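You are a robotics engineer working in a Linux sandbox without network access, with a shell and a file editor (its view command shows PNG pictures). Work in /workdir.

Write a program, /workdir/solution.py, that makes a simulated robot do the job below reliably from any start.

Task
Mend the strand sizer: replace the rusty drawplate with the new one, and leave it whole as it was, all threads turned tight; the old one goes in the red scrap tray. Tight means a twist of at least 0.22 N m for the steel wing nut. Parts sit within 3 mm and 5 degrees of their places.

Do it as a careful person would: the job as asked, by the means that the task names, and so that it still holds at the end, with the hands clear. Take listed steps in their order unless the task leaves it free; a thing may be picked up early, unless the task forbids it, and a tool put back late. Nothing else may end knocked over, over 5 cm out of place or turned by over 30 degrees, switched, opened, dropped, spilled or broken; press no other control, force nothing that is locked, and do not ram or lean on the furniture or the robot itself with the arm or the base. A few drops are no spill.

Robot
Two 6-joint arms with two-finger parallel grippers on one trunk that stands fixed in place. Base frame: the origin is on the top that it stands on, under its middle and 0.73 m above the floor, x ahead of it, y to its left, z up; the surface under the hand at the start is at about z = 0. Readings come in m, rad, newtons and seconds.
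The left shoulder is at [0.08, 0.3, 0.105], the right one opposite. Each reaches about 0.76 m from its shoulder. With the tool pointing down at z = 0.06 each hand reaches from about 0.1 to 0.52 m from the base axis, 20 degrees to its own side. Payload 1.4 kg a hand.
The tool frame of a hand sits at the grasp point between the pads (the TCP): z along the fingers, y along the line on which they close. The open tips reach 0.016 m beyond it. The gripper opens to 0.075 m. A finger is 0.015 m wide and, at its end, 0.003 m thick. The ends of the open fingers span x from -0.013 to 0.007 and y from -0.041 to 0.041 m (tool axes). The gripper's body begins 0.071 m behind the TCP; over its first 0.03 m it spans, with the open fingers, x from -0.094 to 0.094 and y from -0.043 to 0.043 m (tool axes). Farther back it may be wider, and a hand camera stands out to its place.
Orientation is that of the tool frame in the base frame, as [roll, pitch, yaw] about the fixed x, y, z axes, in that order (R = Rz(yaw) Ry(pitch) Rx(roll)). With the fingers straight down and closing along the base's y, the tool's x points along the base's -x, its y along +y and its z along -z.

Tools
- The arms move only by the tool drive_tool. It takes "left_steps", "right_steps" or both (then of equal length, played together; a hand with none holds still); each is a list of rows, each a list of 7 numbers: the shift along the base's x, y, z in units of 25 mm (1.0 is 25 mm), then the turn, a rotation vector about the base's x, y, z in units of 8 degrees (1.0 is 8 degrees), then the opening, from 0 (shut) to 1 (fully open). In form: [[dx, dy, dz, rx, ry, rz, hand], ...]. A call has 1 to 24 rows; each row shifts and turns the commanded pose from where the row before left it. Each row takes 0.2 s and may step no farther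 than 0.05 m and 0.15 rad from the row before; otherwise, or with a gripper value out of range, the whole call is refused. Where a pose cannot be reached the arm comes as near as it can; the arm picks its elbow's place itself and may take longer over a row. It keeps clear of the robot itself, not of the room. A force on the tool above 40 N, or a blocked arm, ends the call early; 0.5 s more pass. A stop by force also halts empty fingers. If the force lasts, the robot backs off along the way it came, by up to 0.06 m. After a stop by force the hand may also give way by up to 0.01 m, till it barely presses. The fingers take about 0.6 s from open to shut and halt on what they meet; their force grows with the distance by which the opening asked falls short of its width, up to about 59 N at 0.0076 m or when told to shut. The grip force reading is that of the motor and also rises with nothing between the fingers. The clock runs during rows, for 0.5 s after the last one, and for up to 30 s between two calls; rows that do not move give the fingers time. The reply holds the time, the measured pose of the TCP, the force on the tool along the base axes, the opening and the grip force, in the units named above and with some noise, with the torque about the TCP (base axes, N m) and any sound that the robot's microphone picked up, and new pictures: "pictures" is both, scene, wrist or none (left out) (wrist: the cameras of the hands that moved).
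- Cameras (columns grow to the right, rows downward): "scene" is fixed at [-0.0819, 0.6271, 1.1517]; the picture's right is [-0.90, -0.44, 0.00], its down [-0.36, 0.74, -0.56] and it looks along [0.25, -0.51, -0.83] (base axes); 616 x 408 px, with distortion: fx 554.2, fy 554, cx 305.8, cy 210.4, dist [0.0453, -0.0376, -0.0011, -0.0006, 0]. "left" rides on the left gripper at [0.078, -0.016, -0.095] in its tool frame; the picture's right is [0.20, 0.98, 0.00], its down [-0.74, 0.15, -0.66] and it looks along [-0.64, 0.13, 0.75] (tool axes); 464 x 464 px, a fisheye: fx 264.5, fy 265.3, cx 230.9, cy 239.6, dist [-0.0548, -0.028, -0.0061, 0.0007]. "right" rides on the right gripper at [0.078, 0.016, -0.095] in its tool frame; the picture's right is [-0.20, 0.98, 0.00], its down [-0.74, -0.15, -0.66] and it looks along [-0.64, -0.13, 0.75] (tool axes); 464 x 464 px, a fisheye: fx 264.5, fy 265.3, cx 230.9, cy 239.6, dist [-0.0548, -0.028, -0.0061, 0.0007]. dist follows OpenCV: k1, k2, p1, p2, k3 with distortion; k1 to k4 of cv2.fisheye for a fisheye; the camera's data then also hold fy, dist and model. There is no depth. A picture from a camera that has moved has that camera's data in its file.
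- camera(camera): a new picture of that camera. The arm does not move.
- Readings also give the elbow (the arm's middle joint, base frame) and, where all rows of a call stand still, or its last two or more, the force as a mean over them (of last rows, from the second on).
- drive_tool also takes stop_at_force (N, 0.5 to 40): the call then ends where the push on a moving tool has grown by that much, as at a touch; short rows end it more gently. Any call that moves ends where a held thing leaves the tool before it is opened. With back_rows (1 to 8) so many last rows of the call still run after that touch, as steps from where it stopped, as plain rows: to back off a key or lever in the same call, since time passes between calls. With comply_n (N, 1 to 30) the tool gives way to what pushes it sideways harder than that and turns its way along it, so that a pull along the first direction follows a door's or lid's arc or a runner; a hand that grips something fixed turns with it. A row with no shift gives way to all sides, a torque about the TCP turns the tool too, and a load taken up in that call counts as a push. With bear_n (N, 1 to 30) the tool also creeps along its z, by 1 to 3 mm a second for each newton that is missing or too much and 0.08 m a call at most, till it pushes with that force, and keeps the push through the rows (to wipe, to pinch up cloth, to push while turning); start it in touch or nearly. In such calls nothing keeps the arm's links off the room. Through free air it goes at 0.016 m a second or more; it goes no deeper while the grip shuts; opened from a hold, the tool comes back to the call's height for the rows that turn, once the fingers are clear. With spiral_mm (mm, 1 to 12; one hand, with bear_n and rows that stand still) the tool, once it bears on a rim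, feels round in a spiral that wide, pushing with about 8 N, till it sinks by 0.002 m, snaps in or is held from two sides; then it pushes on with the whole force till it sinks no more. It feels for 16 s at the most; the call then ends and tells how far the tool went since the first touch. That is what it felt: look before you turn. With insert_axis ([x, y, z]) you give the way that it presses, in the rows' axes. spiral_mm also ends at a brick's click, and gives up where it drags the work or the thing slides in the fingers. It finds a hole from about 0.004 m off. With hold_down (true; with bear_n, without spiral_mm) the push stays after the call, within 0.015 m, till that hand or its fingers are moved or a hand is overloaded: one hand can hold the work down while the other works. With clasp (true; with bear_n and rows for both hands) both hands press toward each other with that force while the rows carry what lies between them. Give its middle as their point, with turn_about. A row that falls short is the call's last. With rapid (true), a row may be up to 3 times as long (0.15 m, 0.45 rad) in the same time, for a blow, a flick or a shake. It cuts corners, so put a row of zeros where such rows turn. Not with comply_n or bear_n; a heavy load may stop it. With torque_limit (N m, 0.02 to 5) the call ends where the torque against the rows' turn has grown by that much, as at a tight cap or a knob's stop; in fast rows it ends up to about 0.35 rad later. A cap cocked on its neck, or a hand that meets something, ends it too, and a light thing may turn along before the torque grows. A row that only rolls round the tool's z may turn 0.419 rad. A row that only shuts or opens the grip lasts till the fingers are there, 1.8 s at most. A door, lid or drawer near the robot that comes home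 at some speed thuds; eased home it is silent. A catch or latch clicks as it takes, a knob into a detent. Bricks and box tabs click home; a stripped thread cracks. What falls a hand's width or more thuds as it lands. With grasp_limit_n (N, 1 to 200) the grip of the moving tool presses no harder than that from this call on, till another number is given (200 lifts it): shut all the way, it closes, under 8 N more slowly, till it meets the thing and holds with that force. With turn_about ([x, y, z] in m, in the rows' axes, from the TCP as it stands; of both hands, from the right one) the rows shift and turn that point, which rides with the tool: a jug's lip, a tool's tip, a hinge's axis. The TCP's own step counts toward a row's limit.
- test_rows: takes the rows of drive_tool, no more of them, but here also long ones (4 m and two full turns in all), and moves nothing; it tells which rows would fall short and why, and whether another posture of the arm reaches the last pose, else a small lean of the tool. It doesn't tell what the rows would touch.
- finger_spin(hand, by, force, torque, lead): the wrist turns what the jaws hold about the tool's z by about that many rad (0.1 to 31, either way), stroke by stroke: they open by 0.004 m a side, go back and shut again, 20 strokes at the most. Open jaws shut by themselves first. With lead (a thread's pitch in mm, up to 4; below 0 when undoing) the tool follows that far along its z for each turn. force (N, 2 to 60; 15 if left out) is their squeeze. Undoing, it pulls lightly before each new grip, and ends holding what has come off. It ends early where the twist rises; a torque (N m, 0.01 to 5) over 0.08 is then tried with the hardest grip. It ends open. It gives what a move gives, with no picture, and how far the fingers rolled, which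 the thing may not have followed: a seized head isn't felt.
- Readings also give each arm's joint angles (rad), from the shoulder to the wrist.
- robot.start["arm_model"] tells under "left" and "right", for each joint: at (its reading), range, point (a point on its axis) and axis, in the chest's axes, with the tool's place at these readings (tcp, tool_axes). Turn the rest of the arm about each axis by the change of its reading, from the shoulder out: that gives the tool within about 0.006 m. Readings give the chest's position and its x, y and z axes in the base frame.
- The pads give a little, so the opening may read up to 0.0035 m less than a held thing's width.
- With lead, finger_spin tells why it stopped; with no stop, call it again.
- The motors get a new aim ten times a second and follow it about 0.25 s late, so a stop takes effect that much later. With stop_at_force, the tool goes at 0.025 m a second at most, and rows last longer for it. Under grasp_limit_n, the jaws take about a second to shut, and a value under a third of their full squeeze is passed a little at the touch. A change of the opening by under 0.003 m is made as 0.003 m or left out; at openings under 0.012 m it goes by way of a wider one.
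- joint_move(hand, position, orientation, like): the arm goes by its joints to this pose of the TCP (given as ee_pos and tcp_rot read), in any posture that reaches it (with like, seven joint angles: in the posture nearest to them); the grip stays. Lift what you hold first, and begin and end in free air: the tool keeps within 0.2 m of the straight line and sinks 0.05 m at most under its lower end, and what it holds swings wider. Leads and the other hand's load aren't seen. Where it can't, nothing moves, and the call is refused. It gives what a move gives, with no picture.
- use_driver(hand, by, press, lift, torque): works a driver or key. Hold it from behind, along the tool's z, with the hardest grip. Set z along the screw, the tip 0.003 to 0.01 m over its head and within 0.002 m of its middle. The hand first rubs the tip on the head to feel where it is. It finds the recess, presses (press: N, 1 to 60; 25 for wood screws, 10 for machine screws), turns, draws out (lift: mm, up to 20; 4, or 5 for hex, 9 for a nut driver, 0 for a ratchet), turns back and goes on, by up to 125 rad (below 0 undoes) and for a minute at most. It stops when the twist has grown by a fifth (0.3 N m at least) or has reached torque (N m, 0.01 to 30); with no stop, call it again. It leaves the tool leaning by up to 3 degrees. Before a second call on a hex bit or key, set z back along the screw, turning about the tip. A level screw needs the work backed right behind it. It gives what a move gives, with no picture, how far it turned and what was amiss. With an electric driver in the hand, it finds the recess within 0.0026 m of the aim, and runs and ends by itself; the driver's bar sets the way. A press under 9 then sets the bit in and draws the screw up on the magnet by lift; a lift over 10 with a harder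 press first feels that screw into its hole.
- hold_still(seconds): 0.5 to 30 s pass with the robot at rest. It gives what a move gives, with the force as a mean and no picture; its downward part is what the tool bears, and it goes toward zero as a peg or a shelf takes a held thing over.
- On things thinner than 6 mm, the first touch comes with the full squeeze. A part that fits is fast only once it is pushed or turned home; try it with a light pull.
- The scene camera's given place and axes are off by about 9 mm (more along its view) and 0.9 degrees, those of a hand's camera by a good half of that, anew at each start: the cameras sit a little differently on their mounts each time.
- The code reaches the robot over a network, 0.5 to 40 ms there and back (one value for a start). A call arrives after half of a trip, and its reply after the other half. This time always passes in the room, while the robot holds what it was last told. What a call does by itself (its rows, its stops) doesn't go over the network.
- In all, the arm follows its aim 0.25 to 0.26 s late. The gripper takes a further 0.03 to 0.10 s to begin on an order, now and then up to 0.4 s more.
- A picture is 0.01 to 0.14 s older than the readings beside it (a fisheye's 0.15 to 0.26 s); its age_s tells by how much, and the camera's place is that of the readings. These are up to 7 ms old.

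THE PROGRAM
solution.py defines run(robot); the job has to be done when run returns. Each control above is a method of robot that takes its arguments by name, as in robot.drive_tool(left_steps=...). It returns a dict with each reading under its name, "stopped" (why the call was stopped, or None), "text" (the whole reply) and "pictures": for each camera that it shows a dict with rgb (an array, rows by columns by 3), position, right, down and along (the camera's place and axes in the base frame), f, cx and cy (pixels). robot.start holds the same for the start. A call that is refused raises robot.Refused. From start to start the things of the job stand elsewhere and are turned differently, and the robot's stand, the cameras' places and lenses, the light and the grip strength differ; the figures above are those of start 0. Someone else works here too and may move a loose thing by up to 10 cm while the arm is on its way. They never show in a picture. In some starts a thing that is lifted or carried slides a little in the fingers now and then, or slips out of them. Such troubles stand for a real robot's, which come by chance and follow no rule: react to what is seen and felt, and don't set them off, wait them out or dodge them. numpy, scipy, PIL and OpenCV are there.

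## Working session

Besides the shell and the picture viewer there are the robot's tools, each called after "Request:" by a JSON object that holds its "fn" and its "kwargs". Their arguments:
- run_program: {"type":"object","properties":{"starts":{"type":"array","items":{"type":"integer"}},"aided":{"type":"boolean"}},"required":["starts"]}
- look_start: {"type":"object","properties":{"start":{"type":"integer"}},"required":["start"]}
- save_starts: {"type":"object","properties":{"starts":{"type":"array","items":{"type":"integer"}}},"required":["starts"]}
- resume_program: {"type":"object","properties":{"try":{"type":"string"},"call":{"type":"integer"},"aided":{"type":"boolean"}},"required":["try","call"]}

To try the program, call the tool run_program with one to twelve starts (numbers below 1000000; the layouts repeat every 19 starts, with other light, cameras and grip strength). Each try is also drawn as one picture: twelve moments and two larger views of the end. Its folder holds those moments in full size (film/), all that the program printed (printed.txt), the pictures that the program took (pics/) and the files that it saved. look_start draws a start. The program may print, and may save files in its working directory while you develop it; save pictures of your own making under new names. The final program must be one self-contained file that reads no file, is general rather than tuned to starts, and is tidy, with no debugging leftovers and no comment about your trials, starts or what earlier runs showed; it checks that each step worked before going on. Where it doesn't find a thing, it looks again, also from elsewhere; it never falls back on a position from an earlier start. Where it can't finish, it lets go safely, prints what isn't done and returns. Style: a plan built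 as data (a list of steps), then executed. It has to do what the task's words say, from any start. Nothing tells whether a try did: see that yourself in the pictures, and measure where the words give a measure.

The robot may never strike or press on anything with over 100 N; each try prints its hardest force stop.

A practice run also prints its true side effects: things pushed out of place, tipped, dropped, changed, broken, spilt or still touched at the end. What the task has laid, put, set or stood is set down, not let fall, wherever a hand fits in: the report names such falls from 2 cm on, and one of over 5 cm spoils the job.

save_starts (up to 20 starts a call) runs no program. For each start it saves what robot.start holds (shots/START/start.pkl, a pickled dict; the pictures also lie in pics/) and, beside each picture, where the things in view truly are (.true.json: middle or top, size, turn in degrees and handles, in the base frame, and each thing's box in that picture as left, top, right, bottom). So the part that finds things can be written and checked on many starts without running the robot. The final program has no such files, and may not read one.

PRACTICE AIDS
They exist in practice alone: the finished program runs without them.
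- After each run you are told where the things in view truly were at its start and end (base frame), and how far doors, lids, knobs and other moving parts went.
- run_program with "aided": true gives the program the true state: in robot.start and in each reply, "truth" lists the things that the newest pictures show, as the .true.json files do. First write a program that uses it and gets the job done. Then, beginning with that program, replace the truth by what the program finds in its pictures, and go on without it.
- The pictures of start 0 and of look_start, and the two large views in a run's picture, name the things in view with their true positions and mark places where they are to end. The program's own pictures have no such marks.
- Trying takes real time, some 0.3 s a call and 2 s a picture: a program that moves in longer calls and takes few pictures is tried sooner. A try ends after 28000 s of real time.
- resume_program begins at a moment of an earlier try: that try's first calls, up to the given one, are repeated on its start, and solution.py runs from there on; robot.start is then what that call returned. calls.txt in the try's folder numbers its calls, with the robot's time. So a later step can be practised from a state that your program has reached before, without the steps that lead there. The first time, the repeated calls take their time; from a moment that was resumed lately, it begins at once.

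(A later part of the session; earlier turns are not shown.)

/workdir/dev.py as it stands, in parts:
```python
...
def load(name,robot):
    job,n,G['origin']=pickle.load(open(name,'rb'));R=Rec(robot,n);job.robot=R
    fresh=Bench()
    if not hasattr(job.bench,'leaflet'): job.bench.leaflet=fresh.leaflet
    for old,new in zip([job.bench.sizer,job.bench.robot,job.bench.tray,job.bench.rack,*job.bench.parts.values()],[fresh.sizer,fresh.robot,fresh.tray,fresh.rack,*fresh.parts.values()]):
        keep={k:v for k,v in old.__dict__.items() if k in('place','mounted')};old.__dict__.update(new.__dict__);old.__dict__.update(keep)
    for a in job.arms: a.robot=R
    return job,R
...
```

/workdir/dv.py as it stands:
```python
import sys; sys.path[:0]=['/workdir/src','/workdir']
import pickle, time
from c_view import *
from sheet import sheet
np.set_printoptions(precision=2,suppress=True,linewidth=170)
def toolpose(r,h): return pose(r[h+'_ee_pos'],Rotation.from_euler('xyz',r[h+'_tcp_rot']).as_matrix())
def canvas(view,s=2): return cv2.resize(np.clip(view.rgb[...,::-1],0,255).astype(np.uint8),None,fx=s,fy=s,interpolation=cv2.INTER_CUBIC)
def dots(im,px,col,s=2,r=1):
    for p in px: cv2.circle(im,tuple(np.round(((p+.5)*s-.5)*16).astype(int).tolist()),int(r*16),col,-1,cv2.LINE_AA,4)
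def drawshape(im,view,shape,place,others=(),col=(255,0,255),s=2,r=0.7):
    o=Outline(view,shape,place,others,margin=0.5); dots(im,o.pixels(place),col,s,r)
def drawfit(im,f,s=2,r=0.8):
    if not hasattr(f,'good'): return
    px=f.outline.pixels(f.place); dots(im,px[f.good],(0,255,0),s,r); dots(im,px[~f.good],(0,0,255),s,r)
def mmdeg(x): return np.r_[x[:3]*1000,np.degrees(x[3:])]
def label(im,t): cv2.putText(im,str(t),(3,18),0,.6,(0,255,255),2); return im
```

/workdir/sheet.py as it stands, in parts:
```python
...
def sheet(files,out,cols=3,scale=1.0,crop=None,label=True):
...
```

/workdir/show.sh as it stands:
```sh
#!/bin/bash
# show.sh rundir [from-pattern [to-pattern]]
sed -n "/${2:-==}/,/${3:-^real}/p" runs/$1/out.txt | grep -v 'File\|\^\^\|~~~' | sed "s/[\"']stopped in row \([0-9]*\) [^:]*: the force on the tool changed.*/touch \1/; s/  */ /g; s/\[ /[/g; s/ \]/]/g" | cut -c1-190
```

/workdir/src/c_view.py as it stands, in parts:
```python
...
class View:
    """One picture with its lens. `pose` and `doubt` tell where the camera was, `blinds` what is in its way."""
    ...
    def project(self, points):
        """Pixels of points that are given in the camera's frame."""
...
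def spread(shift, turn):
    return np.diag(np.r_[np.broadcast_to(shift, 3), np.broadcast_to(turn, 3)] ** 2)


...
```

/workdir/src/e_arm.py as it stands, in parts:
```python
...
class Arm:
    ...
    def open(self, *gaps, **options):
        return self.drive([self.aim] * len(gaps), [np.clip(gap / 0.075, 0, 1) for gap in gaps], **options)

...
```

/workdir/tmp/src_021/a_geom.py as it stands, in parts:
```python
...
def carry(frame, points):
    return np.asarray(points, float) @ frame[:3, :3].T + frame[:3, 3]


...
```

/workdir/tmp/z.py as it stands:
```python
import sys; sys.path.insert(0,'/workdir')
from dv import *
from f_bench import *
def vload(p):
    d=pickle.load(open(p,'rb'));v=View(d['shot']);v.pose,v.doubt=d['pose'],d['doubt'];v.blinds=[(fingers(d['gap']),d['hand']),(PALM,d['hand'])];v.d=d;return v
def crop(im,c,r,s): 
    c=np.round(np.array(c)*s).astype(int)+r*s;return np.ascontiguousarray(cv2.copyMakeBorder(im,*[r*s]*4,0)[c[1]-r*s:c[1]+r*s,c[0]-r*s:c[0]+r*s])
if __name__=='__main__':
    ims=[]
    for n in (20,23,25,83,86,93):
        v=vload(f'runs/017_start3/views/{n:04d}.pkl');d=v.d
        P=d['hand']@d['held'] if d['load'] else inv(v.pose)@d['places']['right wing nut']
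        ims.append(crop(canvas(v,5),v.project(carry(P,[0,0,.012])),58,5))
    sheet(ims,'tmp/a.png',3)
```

```bash
cd /workdir
for d in runs/022_start*; do echo "## $d"; grep -E "^(DROP|LET GO|TROUBLE|Traceback)" $d/out.txt | python3 -c "
import sys,numpy as np
for l in sys.stdin:
    if l.startswith('DROP'):
        d=eval(l[5:]);t=d['truth'];print('   ->',t and (np.round(np.array(t['at'])*1000).astype(int).tolist(),'yaw',t['yaw'],'tilt',t['tilt']),len(d['views']))
    else: print(l.strip()[:110],end=' ' if l.startswith('LET') else '\n')
" | sed 's/  */ /g'; done
```

```text
## runs/022_start57
LET GO right wing nut at [-99.12 -66.94 154.16] -> ([-59, -122, 12], 'yaw', 114.0, 'tilt', 0) 6
LET GO left wing nut at [ 58.9 79.08 156.42] -> ([67, 81, 12], 'yaw', -38.0, 'tilt', 0) 6
LET GO left collar at [-60.7 66.18 153.19] -> ([-97, 73, 11], 'yaw', -98.0, 'tilt', 90) 5
LET GO right collar at [-101.45 -71.96 85.2 ] -> ([-83, -69, 7], 'yaw', -90.0, 'tilt', 0) 5
LET GO clamp bar at [-62. 5.1 153.18] -> ([-96, 5, 29], 'yaw', -77.0, 'tilt', 87) 5
TROUBLE the right arm does not reach a pose
LET GO new plate at [ -0.97 -65.09 188.63] -> ([-33, -268, 17], 'yaw', 85.0, 'tilt', 70) 5
## runs/022_start58
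LET GO right wing nut at [-74.64 -64.85 154.3 ] -> ([-58, -64, 12], 'yaw', -91.0, 'tilt', 0) 6
LET GO left wing nut at [99.49 71.51 41.25] -> ([93, 6, 10], 'yaw', 110.0, 'tilt', 90) 6
LET GO left collar at [100.34 70.88 63.24] -> ([134, 46, 11], 'yaw', -134.0, 'tilt', 90) 5
LET GO right collar at [-100.24 -70.09 37.98] -> ([-168, -115, 7], 'yaw', -88.0, 'tilt', 0) 6
LET GO clamp bar at [-60.97 4.06 152.98] -> ([-161, 1, 17], 'yaw', -106.0, 'tilt', 90) 3
TROUBLE the right arm does not reach a pose
TROUBLE the right arm was stopped: stopped in row 4 (right hand): the force on the tool passed its limit at 44
## runs/022_start59
LET GO right wing nut at [-79.6 -68.79 156.66] -> ([-44, -68, 36], 'yaw', -71.0, 'tilt', 0) 6
LET GO left wing nut at [-100.01 69.46 41.02] -> ([-100, 66, 12], 'yaw', -119.0, 'tilt', 0) 6
LET GO left collar at [-61.14 65.01 150.63] -> ([-78, 26, 7], 'yaw', 75.0, 'tilt', 0) 6
LET GO right collar at [-100.59 -68.96 109.52] -> ([-99, -71, 7], 'yaw', -90.0, 'tilt', 0) 6
LET GO clamp bar at [-110.51 -0.34 40.93] -> ([-105, 0, 16], 'yaw', -89.0, 'tilt', 5) 6
LET GO rusty plate at [ 18.09 259.41 189.23] -> ([-6, 273, 5], 'yaw', -88.0, 'tilt', 90) 6
LET GO new plate at [ -4.82 -88.96 190.77] -> ([-70, -146, 4], 'yaw', -60.0, 'tilt', 90) 6
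## runs/022_start60
LET GO right wing nut at [-61.95 -64.79 155.37] -> ([-99, -69, 9], 'yaw', 89.0, 'tilt', 90) 6
LET GO left wing nut at [-100.45 73.5 110.95] -> ([-129, -3, 8], 'yaw', -60.0, 'tilt', 122) 5
LET GO left collar at [-99.71 70.22 152.82] -> ([-62, 67, 7], 'yaw', -90.0, 'tilt', 0) 6
LET GO right collar at [-98.65 -69.16 152.73] -> ([-63, -64, 7], 'yaw', -90.0, 'tilt', 0) 6
LET GO clamp bar at [-110.39 -0.54 153.8 ] -> ([-102, 5, 18], 'yaw', -84.0, 'tilt', 6) 5
TROUBLE the right arm does not reach a pose
LET GO new plate at [-47.4 1.91 183.99] -> ([-81, -6, 28], 'yaw', 177.0, 'tilt', 96) 6
## runs/022_start61
LET GO right wing nut at [-98.88 -70.78 153.6 ] -> ([-66, -67, 12], 'yaw', -78.0, 'tilt', 0) 6
LET GO left wing nut at [-82.03 67.69 155.5 ] -> ([-78, -5, 8], 'yaw', 137.0, 'tilt', 122) 6
LET GO left collar at [-40.44 67.21 154.28] -> ([1, 73, 103], 'yaw', -86.0, 'tilt', 0) 6
LET GO right collar at [-62.73 -67.51 152.65] -> ([-39, -70, 31], 'yaw', -89.0, 'tilt', 0) 6
LET GO clamp bar at [-55.83 -5.96 153.77] -> ([1, -2, 142], 'yaw', -90.0, 'tilt', 0) 3
TROUBLE the right arm does not reach a pose
LET GO new plate at [-45.97 2.46 190.17] -> ([0, -250, 34], 'yaw', -90.0, 'tilt', 0) 6
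## runs/022_start63
LET GO right wing nut at [-100.44 -70.9 155.44] -> ([-75, -66, 12], 'yaw', -80.0, 'tilt', 0) 6
LET GO left wing nut at [-101.66 70.62 38.76] -> ([-109, 167, 12], 'yaw', -127.0, 'tilt', 0) 5
TROUBLE the fingers did not close on the left collar
LET GO right collar at [-42.53 -62.99 153.36] -> ([6, -44, 103], 'yaw', 119.0, 'tilt', 180) 6
LET GO clamp bar at [-100.34 -4.21 110.16] -> ([-102, 0, 8], 'yaw', -90.0, 'tilt', 0) 5
TROUBLE the right arm does not reach a pose
TROUBLE the right arm was stopped: stopped in row 4 (right hand): the force on the tool passed its limit at 44
## runs/022_start64
LET GO right wing nut at [-89.09 -59.95 155.73] -> ([-65, -57, 12], 'yaw', -83.0, 'tilt', 0) 6
LET GO left wing nut at [-100.86 69.6 65.15] -> ([-100, 69, 12], 'yaw', -120.0, 'tilt', 0) 5
LET GO left collar at [-82.34 72.84 153.68] -> ([-38, 70, 31], 'yaw', -90.0, 'tilt', 0) 6
LET GO right collar at [-99.43 -39.7 39.97] -> ([-100, -39, 7], 'yaw', -90.0, 'tilt', 0) 6
LET GO clamp bar at [-99.76 40.23 155.15] -> ([-125, 58, 8], 'yaw', -134.0, 'tilt', 0) 4
TROUBLE the right arm does not reach a pose
TROUBLE the right arm was stopped: stopped in row 4 (right hand): the force on the tool passed its limit at 42
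## runs/022_start65
LET GO right wing nut at [-103.08 -68.12 62.09] TROUBLE the right arm was stopped: stopped in row 9 (right hand): the force on the tool passed its limit at 42
LET GO left wing nut at [-57.81 68.33 153.51] -> ([-77, -130, 10], 'yaw', 96.0, 'tilt', 90) 6
LET GO left collar at [-100.88 72.56 38.54] -> ([-116, 51, 7], 'yaw', -97.0, 'tilt', 0) 5
LET GO right collar at [-105.53 -63.72 150.17] -> ([-170, -88, 10], 'yaw', -78.0, 'tilt', 90) 5
TROUBLE the right arm was stopped: out of reach
TROUBLE the right arm was stopped: stopped in row 2 (right hand): the force on the tool passed its limit at 54
TROUBLE the new plate was not where it had been
## runs/022_start68
LET GO right wing nut at [ 53.91 -118.76 154.12] -> ([77, -168, 9], 'yaw', 40.0, 'tilt', 90) 6
LET GO left wing nut at [ 89.49 108.1 154.8 ] -> ([74, 106, 12], 'yaw', -100.0, 'tilt', 0) 5
LET GO left collar at [100.06 109.53 153.42] -> None 3
LET GO right collar at [ 100.8 -119.04 152.67] -> ([96, -115, 7], 'yaw', 103.0, 'tilt', 0) 5
LET GO clamp bar at [-180.23 19.1 91.18] -> ([-179, -31, 8], 'yaw', 6.0, 'tilt', 180) 5
LET GO rusty plate at [ -0.58 158.74 187.78] -> ([31, 286, 5], 'yaw', 73.0, 'tilt', 90) 6
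LET GO new plate at [ 40.33 -169. 191.87] -> ([3, -179, 19], 'yaw', -146.0, 'tilt', 105) 5
## runs/022_start69
LET GO right wing nut at [-83.83 -65.74 155.97] -> ([-83, -65, 12], 'yaw', -104.0, 'tilt', 0) 5
LET GO left wing nut at [-56.87 67.98 156.07] -> ([-96, 35, 9], 'yaw', 145.0, 'tilt', 90) 5
LET GO left collar at [-100.18 70.21 153.27] -> ([-71, 66, 7], 'yaw', -90.0, 'tilt', 0) 5
LET GO right collar at [-59.75 -65.75 152.88] -> ([-91, -94, 7], 'yaw', 93.0, 'tilt', 180) 6
LET GO clamp bar at [-92.47 2.81 156.12] -> ([-83, 44, 25], 'yaw', -78.0, 'tilt', 9) 5
TROUBLE the right arm does not reach a pose
TROUBLE the right arm was stopped: stopped in row 4 (right hand): the force on the tool passed its limit at 45
## runs/022_start70
LET GO right wing nut at [ 35.51 -73.71 154.29] -> ([134, -3, 8], 'yaw', -27.0, 'tilt', 122) 4
LET GO left wing nut at [-80.57 81.59 154.54] -> ([-96, 150, 9], 'yaw', 124.0, 'tilt', 90) 5
LET GO left collar at [-99.01 79.06 151.57] -> ([-84, 44, 7], 'yaw', -77.0, 'tilt', 0) 5
LET GO right collar at [ 77.68 -69.59 151.78] -> ([79, -66, 10], 'yaw', -90.0, 'tilt', 90) 6
LET GO clamp bar at [-100.83 79.34 62.92] -> ([-136, 81, 17], 'yaw', -84.0, 'tilt', 90) 4
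LET GO rusty plate at [-27.5 36.03 187.38] -> ([-40, -16, 52], 'yaw', -90.0, 'tilt', 0) 6
LET GO new plate at [ 23.15 -119.11 186.87] -> ([0, -157, 25], 'yaw', -91.0, 'tilt', 90) 6
## runs/022_start74
LET GO right wing nut at [-62.22 -66.82 154.18] -> ([-106, -13, 9], 'yaw', 3.0, 'tilt', 90) 6
LET GO left wing nut at [ 55.15 68.13 157.38] -> ([121, -31, 9], 'yaw', 142.0, 'tilt', 90) 6
LET GO left collar at [ 20.66 74.04 152.63] -> ([0, 73, 103], 'yaw', -61.0, 'tilt', 0) 6
LET GO right collar at [ 77.26 -76.57 155.59] -> ([111, -154, 11], 'yaw', 126.0, 'tilt', 90) 6
LET GO clamp bar at [-109.74 15.61 40.04] -> ([-110, 2, 24], 'yaw', -91.0, 'tilt', 10) 6
LET GO rusty plate at [ 28.46 203.41 188.9 ] -> ([-74, 159, 1], 'yaw', -97.0, 'tilt', 90) 6
LET GO new plate at [ 5.36 -123.85 187.05] -> ([62, -153, 5], 'yaw', -122.0, 'tilt', 90) 6
```

```bash
cd /workdir && ./show.sh 022_start65 'LET GO right wing' 'TROUBLE' | head -30; echo ...; ./show.sh 022_start65 'choose.*clamp bar' 'TROUBLE' | tail -22; tail -3 runs/022_start61/out.txt; cat > tmp/dd.py <<'E'
from z import *
import glob
def drops(run='022'):
    for d in sorted(glob.glob(f'/workdir/runs/{run}_start*')):
        for l in open(d+'/out.txt'):
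            if l.startswith('DROP'):
                x=eval(l[5:]);x['dir']=d;x['s']=d.split('start')[-1]
                if x['truth'] and x['truth']['at'][2]<.11: yield x
def vw(x,n): return vload(f"{x['dir']}/views/{n:04d}.pkl")
def sv(x):
    d=pickle.load(open(f"{x['dir']}/views/scene{x['scene']:04d}.pkl",'rb'));v=View(d['shot']);v.pose,v.doubt=d['pose'],spread(2*MM,.1*DEG);v.d=d;return v
if __name__=='__main__':
    ims=[]
    for x in drops():
        if not x['part'].endswith(sys.argv[1]): continue
        r=int(sys.argv[2]);z=int(sys.argv[3])
        for n in x['views'][3:5]:
            v=vw(x,n);ims.append(label(crop(canvas(v,z),v.project(carry(inv(v.pose),x['truth']['at'])),r,z),f"{x['s']}/{n} t{x['truth']['tilt']}"))
    sheet(ims,'tmp/a.png',int(sys.argv[4]))
E
python3 tmp/dd.py nut 55 2 8
```

```text
LET GO right wing nut at [-103.08 -68.12 62.09]
 go #85 t=168.0 tool [-22.55 -296.11 163.8] roll 0 lag [0.3 0.4 -1.2] F [0.3 -0.3 0.1] Tz -0.01 gap 51.2
 go #88 t=173.3 tool [-77.33 -120.59 185.3] roll 45 lag [0.4 -0.3 0.3] F [0.6 1. 0.3] Tz 0.00 gap 51.2
 look 89 right tool [-78.05 -120.68 185.32] located True jump [-0.73 -0.08 0.02 0.07 0.19 -0.45]
 truth [(' wing nut', -77, -130, 10, 96.0, 90)]
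 go #90 t=175.2 tool [-77.29 -121.36 185.44] roll -24 lag [0.7 -0.9 0.5] F [1.3 0.9 0.4] Tz 0.00 gap 51.2
 look 91 right tool [-78.08 -121.16 185.35] located True jump [-0.8 0.2 -0.09 -0.1 0.01 1.44]
 go #92 t=177.3 tool [-75.69 -119.32 185.86] roll -91 lag [0.9 0.3 0.7] F [-0.6 -0.1 0.1] Tz 0.02 gap 51.2
 look 93 right tool [-75.66 -119.3 186.92] located True jump [0.03 0.03 1.06 -0.02 -0.35 1.02]
 go #95 t=180.6 tool [-58. -135.32 60.75] roll -56 lag [0.2 0.8 1.1] F [-0.4 0.6 1.3] Tz 0.02 gap 51.2
 look 96 right tool [-58.63 -138.4 62.53] located True jump [-0.63 -3.08 1.79 0.04 0.05 -1.19]
 ! 98 ['stopped in row 9 (right hand): the force on the tool passed its limit at 42 N (the readings are']
TROUBLE the right arm was stopped: stopped in row 9 (right hand): the force on the tool passed its limit at 42 N (the readings are from after the stop); the commanded pose is now the measure
...
 choose #257 t=449.0 clamp bar right [0. -15. 19.5] lean 0 yaw 90
 go #259 t=453.9 tool [-6.72 -11.07 119.18] roll 41 lag [-6.8 3.6 -2.5] F [-0.01 -1.5 -0.7] Tz 0.00 gap 53.8
 look 261 right tool [-3.36 -11.01 117.87] located True jump [2.77 -0.74 -1.2 0.09 -0.19 -0.58]
 settle #266 t=458.6 miss 3.9 tool [-2.34 -12.51 121.71] roll 41 lag [-5.3 5.4 -2.3] F [-0.1 -1.1 0.1] Tz -0.02 gap 53.8
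 look 268 right tool [-2.56 -12.71 101.97] located True jump [-0.82 0.66 -0.14 0.07 0.07 0.12]
 settle #273 t=463.9 miss 2.9 tool [-1.85 -13.98 98.89] roll 42 lag [-4.9 4. -3.6] F [0.6 -0.1 -0.1] Tz -0.03 gap 53.8
 look 276 right tool [-1.89 -12.81 153.9] located True jump [0.35 0.28 0.05 0.07 -0.08 -0.]
 felt True held [-13.5 -1.16 19.37] change [-0.59 0.12 -0.01 -0.02 -0.21 -0.53] at [-1.31 1.26 134.92 1.72 -0.23 -0.48]
 truth [('clamp bar', -2, 1, 142, -90.0, 2)]
 lift #276 t=467.8 tool [-1.89 -12.81 153.9] roll 42 lag [-3.9 3.5 -3.7] F [0.1 -0.4 -1.4] Tz -0.01 gap 33.3
 parking #276 t=467.8 clamp bar [-110. -0. 0. 0. 0. 0.]
 ! 277 ['right hand out of reach, approached as far as the arm can: row 1 (row 1: joint 4 at its end (1 ']
TROUBLE the right arm was stopped: out of reach
  look 320 right tool [   5.   -230.09  110.45] located False jump [0. 0. 0. 0. 0. 0.]
DROP {'part': 'new plate', 'scene': 306, 'views': [309, 311, 313, 316, 318, 320], 'truth': {'name': 'new drawplate', 'centre': [0.28, -0.24, 0.034], 'size': [0.11, 0.003, 0.055], 'yaw': -90.0, 'tilt': 0, 'foot_top_z': [0.006, 0.061], 'at': [0.0, -0.25, 0.034]}}
real 1485.4837038516998 cpu 62.9446781
```

View /workdir/tmp/a.png

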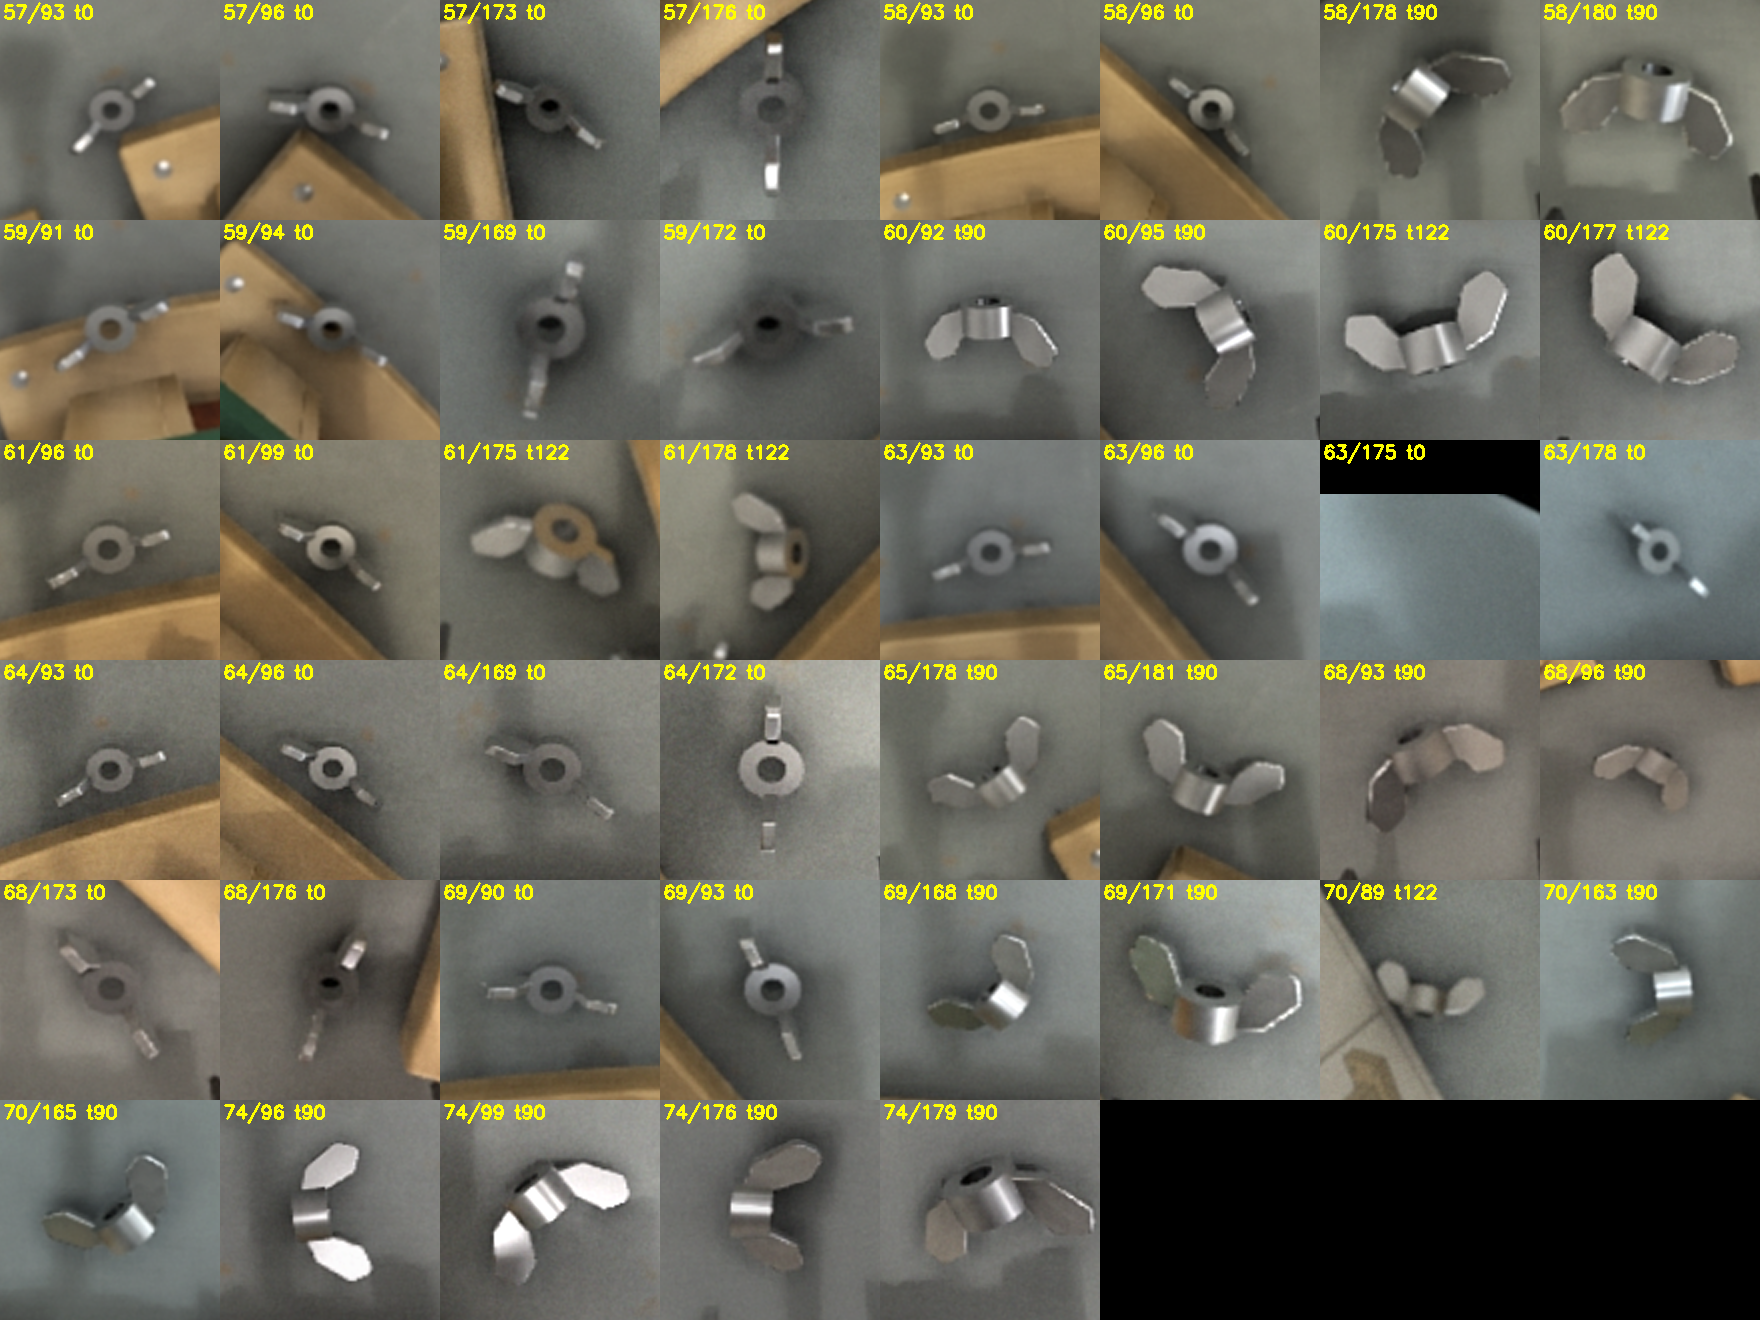

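```bash
cd /workdir && ls && wc -l src/* dev.py drops.py && cat src/a_geom.py src/b_solids.py src/c_view.py
```

```text
__pycache__
ba.py
dev.py
dev0.py
drops.py
dv.py
ed.py
exp.py
kin.py
pics
runs
shapes_dev.py
sheet.py
shots
show.sh
solution.py
src
start0
stats.py
t1.py
t2.py
t3.py
t4.py
tmp
vis0.py
      0 src/__pycache__
     80 src/a_geom.py
     69 src/b_solids.py
    231 src/c_view.py
    117 src/d_things.py
    250 src/e_arm.py
    223 src/f_bench.py
    482 src/g_job.py
    113 dev.py
     64 drops.py
   1629 totalwc: src/__pycache__: Is a directory
```

```bash
cd /workdir && cat src/d_things.py src/e_arm.py
```

```text
from c_view import *  # dev


# ---------------------------------------------------------------- the things of the job (mm)
# The sizer's frame serves as the room's: its origin is on the bench under the sizer's middle, y runs along the
# clamp bar to the left, z up. A loose part's origin is the middle of its underside.

STUD_Y, STUD_TOP, POST_TOP, THREAD_TOP, PITCH = 74 * MM, 125 * MM, 80 * MM, 117.5 * MM, 1.25 * MM
TIP = 15.5 * MM


def chamfered(x, y, z, cut):
    return box(both(x), both(y - cut), (z,)) + box(both(x - cut), both(y), (z,))


def placed(pieces, place):
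    return [(carry(place, np.array(corners) * MM) / MM, colour) for corners, colour in pieces]


FRAME = [(box(both(44.8), both(124.9), (1.5, 22.2)), "wood")]
FRAME += [(box(both(16.8), (47 * s, 91.7 * s), (22.2, 80)), "wood") for s in (-1, 1)]
STUDS = [(drum(4, (80, 122), 74 * s, 12) + drum(2.7, (125,), 74 * s, 12), "steel") for s in (-1, 1)]
BAR = [(box(both(17), both(91.9), (0, 16)), "green")]
COLLAR = [(drum(11, (0, 14.2)), "brass")]
WING = [(8, 1), (14, 2.5), (24.2, 15), (24.2, 20), (21.5, 22.7), (14, 22), (8, 12)]
NUT = [(drum(9.5, (0, 12)), "steel")]
NUT += [([(r * s, y, z) for r, z in WING for y in both(1.7)], "steel") for s in (-1, 1)]
BORE = [(drum(4.4, (11, 12.1)), "black")]
OLD_PLATE, NEW_PLATE = ([(box(both(1.5), both(55), (0, 55)), colour)] for colour in ("rust", "steel"))
RACK = [(box(both(24.9), both(75), (0, 5)), "wood")]
RACK += [(box((2 * s, 13.8 * s), both(57.7), (5, 20.5)), "wood") for s in (-1, 1)]
RACKED = pose(EZ * 6 * MM)
TRAY = [(chamfered(57.7, 83, 1, 7) + chamfered(60.1, 84.6, 28, 7), "red")]
LEAFLET = [(box(both(96.5 * (1 - z / 270)), both(210), (z, z + 30)), "grey") for z in range(0, 270, 30)]
ROBOT = [(drum(45, (0, 70)), "black"), (drum(26, (70, 600)), "black")]
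ROBOT += [(box((15, 105), (255 * s, 345 * s), (0, 240)), "black") for s in (-1, 1)]
ROBOT += [(box((22, 98), (198 * s, 402 * s), (0, 5)), "black") for s in (-1, 1)]

# A finger's cross-sections in the tool's frame: z, x from, x to, y from, y to.
FINGER = np.array([(15.4, -6.7, 5.1, 0, 2.9), (-10.7, -29.2, 5.1, 0.6, 7.35), (-54.4, -61.6, 5.5, 3.6, 25.1)])
PALM = Shape((box((-90, 15), both(75), (-130, -50)), "black"))


def finger_cuts(gap, side, sections=FINGER):
    return [box((a, b), side * (gap / MM / 2 + np.array([c, d])), (z,)) for z, a, b, c, d in sections]


def fingers(gap):
    cuts = [finger_cuts(gap, side) for side in (-1, 1)]
    return Shape(*[(finger[k] + finger[k + 1], "black") for finger in cuts for k in (0, 1)])


def hand_points(gap):
    """Points all over the hand's lower parts, in the tool's frame: fingers, body and camera."""
    sections = np.vstack([np.linspace(FINGER[0], FINGER[1], 3), np.linspace(FINGER[1], FINGER[2], 4)[1:]])
    points = [point for side in (-1, 1) for cut in finger_cuts(gap, side, sections) for point in cut]
    points += box(np.linspace(-94, 7, 6), np.linspace(-50, 50, 6), (-66, -100))
    points += box((35, 62, 92), (-30, 0, 30), (-82,))
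    return np.array(points) * MM


class Thing:
    """Something on the bench: its shape, and its pose if that is known."""

    def __init__(self, name, pieces, place=None):
        self.name, self.pieces, self.shape, self.place = name, pieces, Shape(*pieces), place
        self.colour = pieces[0][1]
        self.low, self.high = (np.array([edge(corners, axis=0) for corners, _ in pieces]) * MM for edge in (np.min, np.max))
        self.size = self.high.max(0) - self.low.min(0)
        # A nut mirrors what is round it and has thin wings: less of it shows, and only at the right turn.
        self.likeness, self.wobble = (0.42, np.arange(-20, 21, 10) * DEG) if pieces is NUT else (0.6, [0])

    def distance(self, points):
        """How far points are from the boxes round the thing's pieces."""
        inside = carry(inv(self.place), points)[..., None, :]
        return np.linalg.norm(inside - inside.clip(self.low, self.high), axis=-1).min(-1)


class Part(Thing):
    """A part that belongs at `home`, and is free of the sizer once its underside is above `entry`.

    The fingers take it across its `width`, at one of its `grasps`: poses of the tool in the part's frame.
    """

    def __init__(self, name, pieces, home, entry, width, grasps):
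        super().__init__(name, pieces, pose(home))
        self.home, self.entry, self.width, self.grasps = pose(home), entry, width, grasps
        self.opening = width + 21 * MM
        self.mounted, self.round = True, self.size.max() < 0.06
        corners = self.shape.corners
        self.points = np.linspace(corners, corners * (1, -1, 1), 1 if self.round else 15).reshape(-1, 3)


def grasps_across(hold):
    """Grasps across a long part: at its middle or a little aside, upright or leaning along it."""
    return [downward((0, -way * aside * MM, hold), way * np.pi / 2, lean * DEG, way * np.pi / 2)
            for way in (-1, 1) for aside in (0, 15) for lean in (-10, -5, 0, 5, 10, 15)]


def nut(name, y):
    grasps = [downward(EZ * 19.5 * MM, yaw) for yaw in (0, np.pi)]
    part = Part(name, NUT, (0, y, 110 * MM), STUD_TOP, 19 * MM, grasps)
    part.place = part.home @ spin(np.pi / 2)
    return part


def collar(name, y):
    grasps = [downward(EZ * 18.5 * MM, yaw * DEG) for yaw in range(0, 360, 30)]
    return Part(name, COLLAR, (0, y, 96 * MM), STUD_TOP, 21.4 * MM, grasps)


def bar(name):
    return Part(name, BAR, (0, 0, POST_TOP), STUD_TOP, 34 * MM, grasps_across(19.5 * MM))


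def plate(name, pieces):
    return Part(name, pieces, (0, 0, 24.3 * MM), POST_TOP, 3 * MM, grasps_across(50 * MM))
from d_things import *  # dev


# ---------------------------------------------------------------- the arms

MOST_ROLL = 150 * DEG


class Trouble(Exception):
    """A step did not come out as it should."""


class Chain:
    """The joints of one arm, as the robot describes them."""

    USED = [0, 1, 3, 4, 5, 6]

    def __init__(self, model, chest):
        self.zero, self.range = (np.array(model[key])[self.USED] for key in ("at", "range"))
        self.points = carry(chest, np.array(model["point"])[self.USED])
        self.axes = unit(np.array(model["axis"])[self.USED] @ chest[:3, :3].T)
        self.tool = chest @ pose(model["tcp"], Rotation.from_matrix(np.transpose(model["tool_axes"])).as_matrix())

    def forward(self, angles):
        """The tool's pose, and how it moves with each joint."""
        frame, axes, points = np.eye(4), [], []
        for turn, axis, point in zip(rot(self.axes * (angles - self.zero)[:, None]), self.axes, self.points):
            axes.append(frame[:3, :3] @ axis)
            points.append(carry(frame, point))
            frame = frame @ pose(point - turn @ point, turn)
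        frame = frame @ self.tool
        return frame, np.hstack([np.cross(axes, frame[:3, 3] - points), axes]).T

    def inverse(self, goal, angles):
        for _ in range(40):
            frame, rates = self.forward(angles)
            miss = np.r_[goal[:3, 3] - frame[:3, 3], rotvec(goal[:3, :3] @ frame[:3, :3].T)]
            if abs(miss).max() < 2e-5:
                return angles
            step = np.linalg.solve(rates.T @ rates + 1e-6 * np.eye(6), rates.T @ miss)
            angles = angles + step * min(1, 0.4 / abs(step).max())
        return None

    def leeway(self, angles):
        return -1.0 if angles is None else min((angles - self.range[:, 0]).min(), (self.range[:, 1] - angles).min())


class Arm:
    """One arm. It learns from its pictures how its true pose in the sizer's frame differs from its readings."""

    STAND, OFFSET, SAG, MOUNT, PLAY = slice(0, 6), slice(6, 12), slice(12, 15), slice(15, 21), slice(21, 27)
    PLAY_SIZE = np.array([0.15, 0.12, 0.2, 0.3, 0.3, 0.3]) * DEG

    def __init__(self, robot, side):
        start = robot.start
        self.robot, self.side, self.stand = robot, side, pose()
        self.chain = Chain(start["arm_model"][side], pose(start["chest position"], np.transpose(start["chest axes"])))
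        self.state = np.zeros(27)
        self.state[self.SAG] = 0.0, 0.09, 0.0
        self.doubt = np.diag(np.r_[np.zeros(6), np.full(6, 2 * DEG), np.full(3, 0.05), np.full(3, 4.5 * MM),
                                   np.full(3, 0.35 * DEG), self.PLAY_SIZE] ** 2)
        self.angles = np.array(start[side + "_joint angles"])[Chain.USED]
        self.take(start)
        self.aim, self.grip = self.reading, 1.0
        self.load, self.held, self.resting = None, None, False
        self.mount = inv(self.reading) @ View(start["pictures"][side]).read

    # ---- where the hand is

    def anchor(self, sizer, doubt):
        """From now on, reckon in the frame of the sizer, which has about this pose in the base frame."""
        self.stand = inv(sizer)
        self.doubt[self.STAND, self.STAND] = doubt

    def take(self, reply):
        """Note the readings of a reply."""
        side = self.side
        self.reply = reply
        self.reading = pose(reply[side + "_ee_pos"], Rotation.from_euler("xyz", reply[side + "_tcp_rot"]).as_matrix())
        self.gap = reply[side + "_finger_gap"]
        self.force = self.stand[:3, :3] @ reply[side + "_wrist_force"]
        self.torque = self.stand[:3, :3] @ reply[side + "_ft_torque"]
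        rough = np.array(reply[side + "_joint angles"])[Chain.USED]
        exact = self.chain.inverse(self.reading, rough)
        angles = rough if exact is None else exact
        kept = np.ones(27)
        kept[self.PLAY] = np.exp(-abs(angles - self.angles) / 0.25 - 0.02)
        self.state, self.doubt = kept * self.state, np.outer(kept, kept) * self.doubt
        self.doubt[self.PLAY, self.PLAY] += np.diag((1 - kept[self.PLAY] ** 2) * self.PLAY_SIZE ** 2)
        self.angles = angles

    def bend(self, state, angles):
        """How far the joints truly are from their readings."""
        levers = -self.chain.forward(angles)[1][2, 1:4]
        return state[self.OFFSET] + state[self.PLAY] + np.r_[0, state[self.SAG] * (levers - 0.15), 0, 0]

    def tool_at(self, state, angles):
        return motion(state[self.STAND]) @ self.stand @ self.chain.forward(angles + self.bend(state, angles))[0]

    def camera_at(self, state):
        return self.tool_at(state, self.angles) @ motion(state[self.MOUNT]) @ self.mount

    def hand_at(self, state):
        """The tool's pose in the camera's frame."""
        return inv(motion(state[self.MOUNT]) @ self.mount)

    tool = property(lambda self: self.tool_at(self.state, self.angles))
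    camera = property(lambda self: self.camera_at(self.state))
    hand = property(lambda self: self.hand_at(self.state))
    shoulder = property(lambda self: carry(motion(self.state[self.STAND]) @ self.stand, self.chain.points[0]))

    def rates(self, predict, state):
        back = inv(predict(state))
        return np.column_stack([six_of(back @ predict(state + d)) for d in np.eye(27) * 1e-5]) / 1e-5

    def expect(self, predict):
        """A pose that follows from the state, and its doubt."""
        rates = self.rates(predict, self.state)
        return predict(self.state), rates @ self.doubt @ rates.T + spread(0.1 * MM, 0.03 * DEG)

    def learn(self, predict, fit):
        """Correct the state by a pose that was measured in a picture."""
        noise = np.linalg.inv(fit.info + np.linalg.inv(spread(0.1, 1.0))) + spread(0.1 * MM, 0.03 * DEG)
        state = self.state
        for _ in range(3):
            rates = self.rates(predict, state)
            gain = self.doubt @ rates.T @ np.linalg.inv(rates @ self.doubt @ rates.T + noise)
            state = self.state + gain @ (six_of(inv(predict(state)) @ fit.place) + rates @ (state - self.state))
        doubt = self.doubt - gain @ rates @ self.doubt
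        self.state, self.doubt = state, (doubt + doubt.T) / 2

    # ---- moving

    def azimuth(self, point):
        return heading(np.asarray(point) - self.shoulder)

    def polar(self, tool):
        """A tool pose as azimuth and radius round the shoulder, roll, and the two parts of its lean."""
        azimuth, lean = self.azimuth(tool[:3, 3]), np.cross(-EZ, tool[:3, 2])
        lean = unit(lean) * slant(tool)
        roll = wrap(heading(rot(-lean) @ -tool[:3, 0]) - azimuth)
        return np.array([azimuth, np.linalg.norm((tool[:3, 3] - self.shoulder)[:2]), roll, *lean[:2]])

    def at_polar(self, height, azimuth, radius, roll=0.0, *lean):
        at = np.r_[self.shoulder[:2] + radius * np.array([np.cos(azimuth), np.sin(azimuth)]), height]
        return pose(at, rot([*(lean or (0, 0)), 0]) @ downward(at, azimuth + roll)[:3, :3])

    def drawn_in(self, height, azimuth, roll):
        """A pose close to the shoulder; azimuth and roll count toward the robot's middle."""
        inward = 1 if self.side == "right" else -1
        return self.at_polar(height, heading(self.stand[:3, 0]) + inward * azimuth, 0.2, inward * roll)

    def solve(self, goal):
        """The joint readings at which the tool truly has this pose, or None."""
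        azimuth, _, roll = self.polar(goal)[:3]
        seed = np.array([(azimuth - heading(self.stand[:3, 0])) * np.sign(self.chain.axes[0, 2]), 0.1, 1.7, 1.2,
                         np.pi / 2, roll * np.sign(self.chain.axes[5, 2])])
        true = self.chain.inverse(inv(motion(self.state[self.STAND]) @ self.stand) @ goal, seed)
        return None if true is None else true - self.bend(self.state, true - self.bend(self.state, true))

    def eased(self, goal):
        """A pose, leaning outward no more than it takes to reach it, and the joint readings for it."""
        lean, (outward, radius, roll) = 0.0, self.polar(goal)[:3]
        while lean < 30 * DEG and abs(roll) < MOST_ROLL and radius < 0.6:
            leaning = pose(goal[:3, 3], tilt(lean, outward) @ goal[:3, :3])
            angles = self.solve(leaning)
            lack = 0.02 - self.chain.leeway(angles)
            if lack <= 0:
                return leaning, angles
            lean += min(0.45 * lack + 0.1 * DEG, 6 * DEG)
        raise Trouble(f"the {self.side} arm does not reach a pose")

    def strain(self, goal):
        """The lean that the arm would have to add to reach a pose, and more if the wrist is rolled near its end."""
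        try:
            leaning, angles = self.eased(goal)
            return np.linalg.norm(rotvec(leaning @ inv(goal))) + 0.3 * max(0, abs(angles[5]) + 0.15 - self.chain.range[5, 1])
        except Trouble:
            return np.inf

    def aim_for(self, goal):
        return self.chain.forward(self.eased(goal)[1])[0]

    def drive(self, aims, grips=None, picture=False, **options):
        """Play commanded poses, one a row. Tells why the call stopped, or None."""
        grips = grips or [self.grip] * len(aims)
        for first in range(0, len(aims), 24):
            rows, at = [], self.aim
            for aim, grip in zip(aims[first:first + 24], grips[first:]):
                step = np.r_[aim[:3, 3] - at[:3, 3], rotvec(aim @ inv(at))].round(4)  # the robot takes no finer steps
                at = pose(at[:3, 3] + step[:3], rot(step[3:]) @ at[:3, :3])
                rows.append([*(step[:3] / 0.025), *(step[3:] / (8 * DEG)), float(grip)])
            shots = {"pictures": "wrist"} if picture and first + 24 >= len(aims) else {}
            self.take(self.robot.drive_tool(**{self.side + "_steps": rows}, **shots, **options))
            self.grip = rows[-1][6]
            cut = self.reply["stopped"] or "out of reach" in self.reply["text"]
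            self.aim = self.reading if cut else at
            if cut:
                return self.reply["stopped"] or "out of reach"
        return None

    @staticmethod
    def line(start, end, stride):
        """Commanded poses on the straight way between two. A mere roll may go in longer rows."""
        shift, turn = end[:3, 3] - start[:3, 3], rotvec(end @ inv(start))
        way, angle = np.linalg.norm(shift), np.linalg.norm(turn)
        off_axis = np.linalg.norm(np.cross(turn, start[:3, 2]))
        count = min(max(way / stride, angle / 0.145), max(way / (1.3 * MM), angle / 0.41, off_axis / (2 * DEG)))
        count = max(1, int(np.ceil(count)))
        return [pose(start[:3, 3] + shift * t, rot(turn * t) @ start[:3, :3]) for t in np.arange(1, count + 1) / count]

    def way(self, start, goals, stride=0.035):
        aims = [start]
        for goal in goals:
            aims += self.line(aims[-1], self.aim_for(goal), stride)
        return aims[1:]

    def move(self, *goals, stride=0.035, **options):
        return self.drive(self.way(self.aim, goals, stride), **options)

    def creep(self, goal, stride=0.01, **options):
        """A short move that allows for how far the soft joints now trail their command."""
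        lag = (self.aim[:3, 3] - self.reading[:3, 3]).clip(-3 * MM, 3 * MM)
        twist = rotvec(self.aim @ inv(self.reading)).clip(-DEG, DEG)
        aim = self.aim_for(goal)
        return self.drive(self.line(self.aim, pose(aim[:3, 3] + lag, rot(twist) @ aim[:3, :3]), stride), **options)

    def miss(self, goal):
        """How far the tool is from a pose, with 1 rad counted as 0.06 m."""
        return np.linalg.norm(six_of(inv(self.eased(goal)[0]) @ self.tool) * np.repeat([1, 0.06], 3))

    def settle(self, goal, within=0.7 * MM):
        for _ in range(5):
            if self.miss(goal) < within:
                return
            self.unhindered(self.creep(goal))

    def unhindered(self, stopped):
        if stopped:
            raise Trouble(f"the {self.side} arm was stopped: {stopped}")

    def relax(self):
        """Take the command back to where the tool is, so that it presses on nothing."""
        self.drive(self.line(self.aim, self.reading, 0.01))

    def open(self, *gaps, **options):
        return self.drive([self.aim] * len(gaps), [np.clip(gap / 0.075, 0, 1) for gap in gaps], **options)

    def picture(self):
        return View(self.robot.camera(camera=self.side)["pictures"][self.side])
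```

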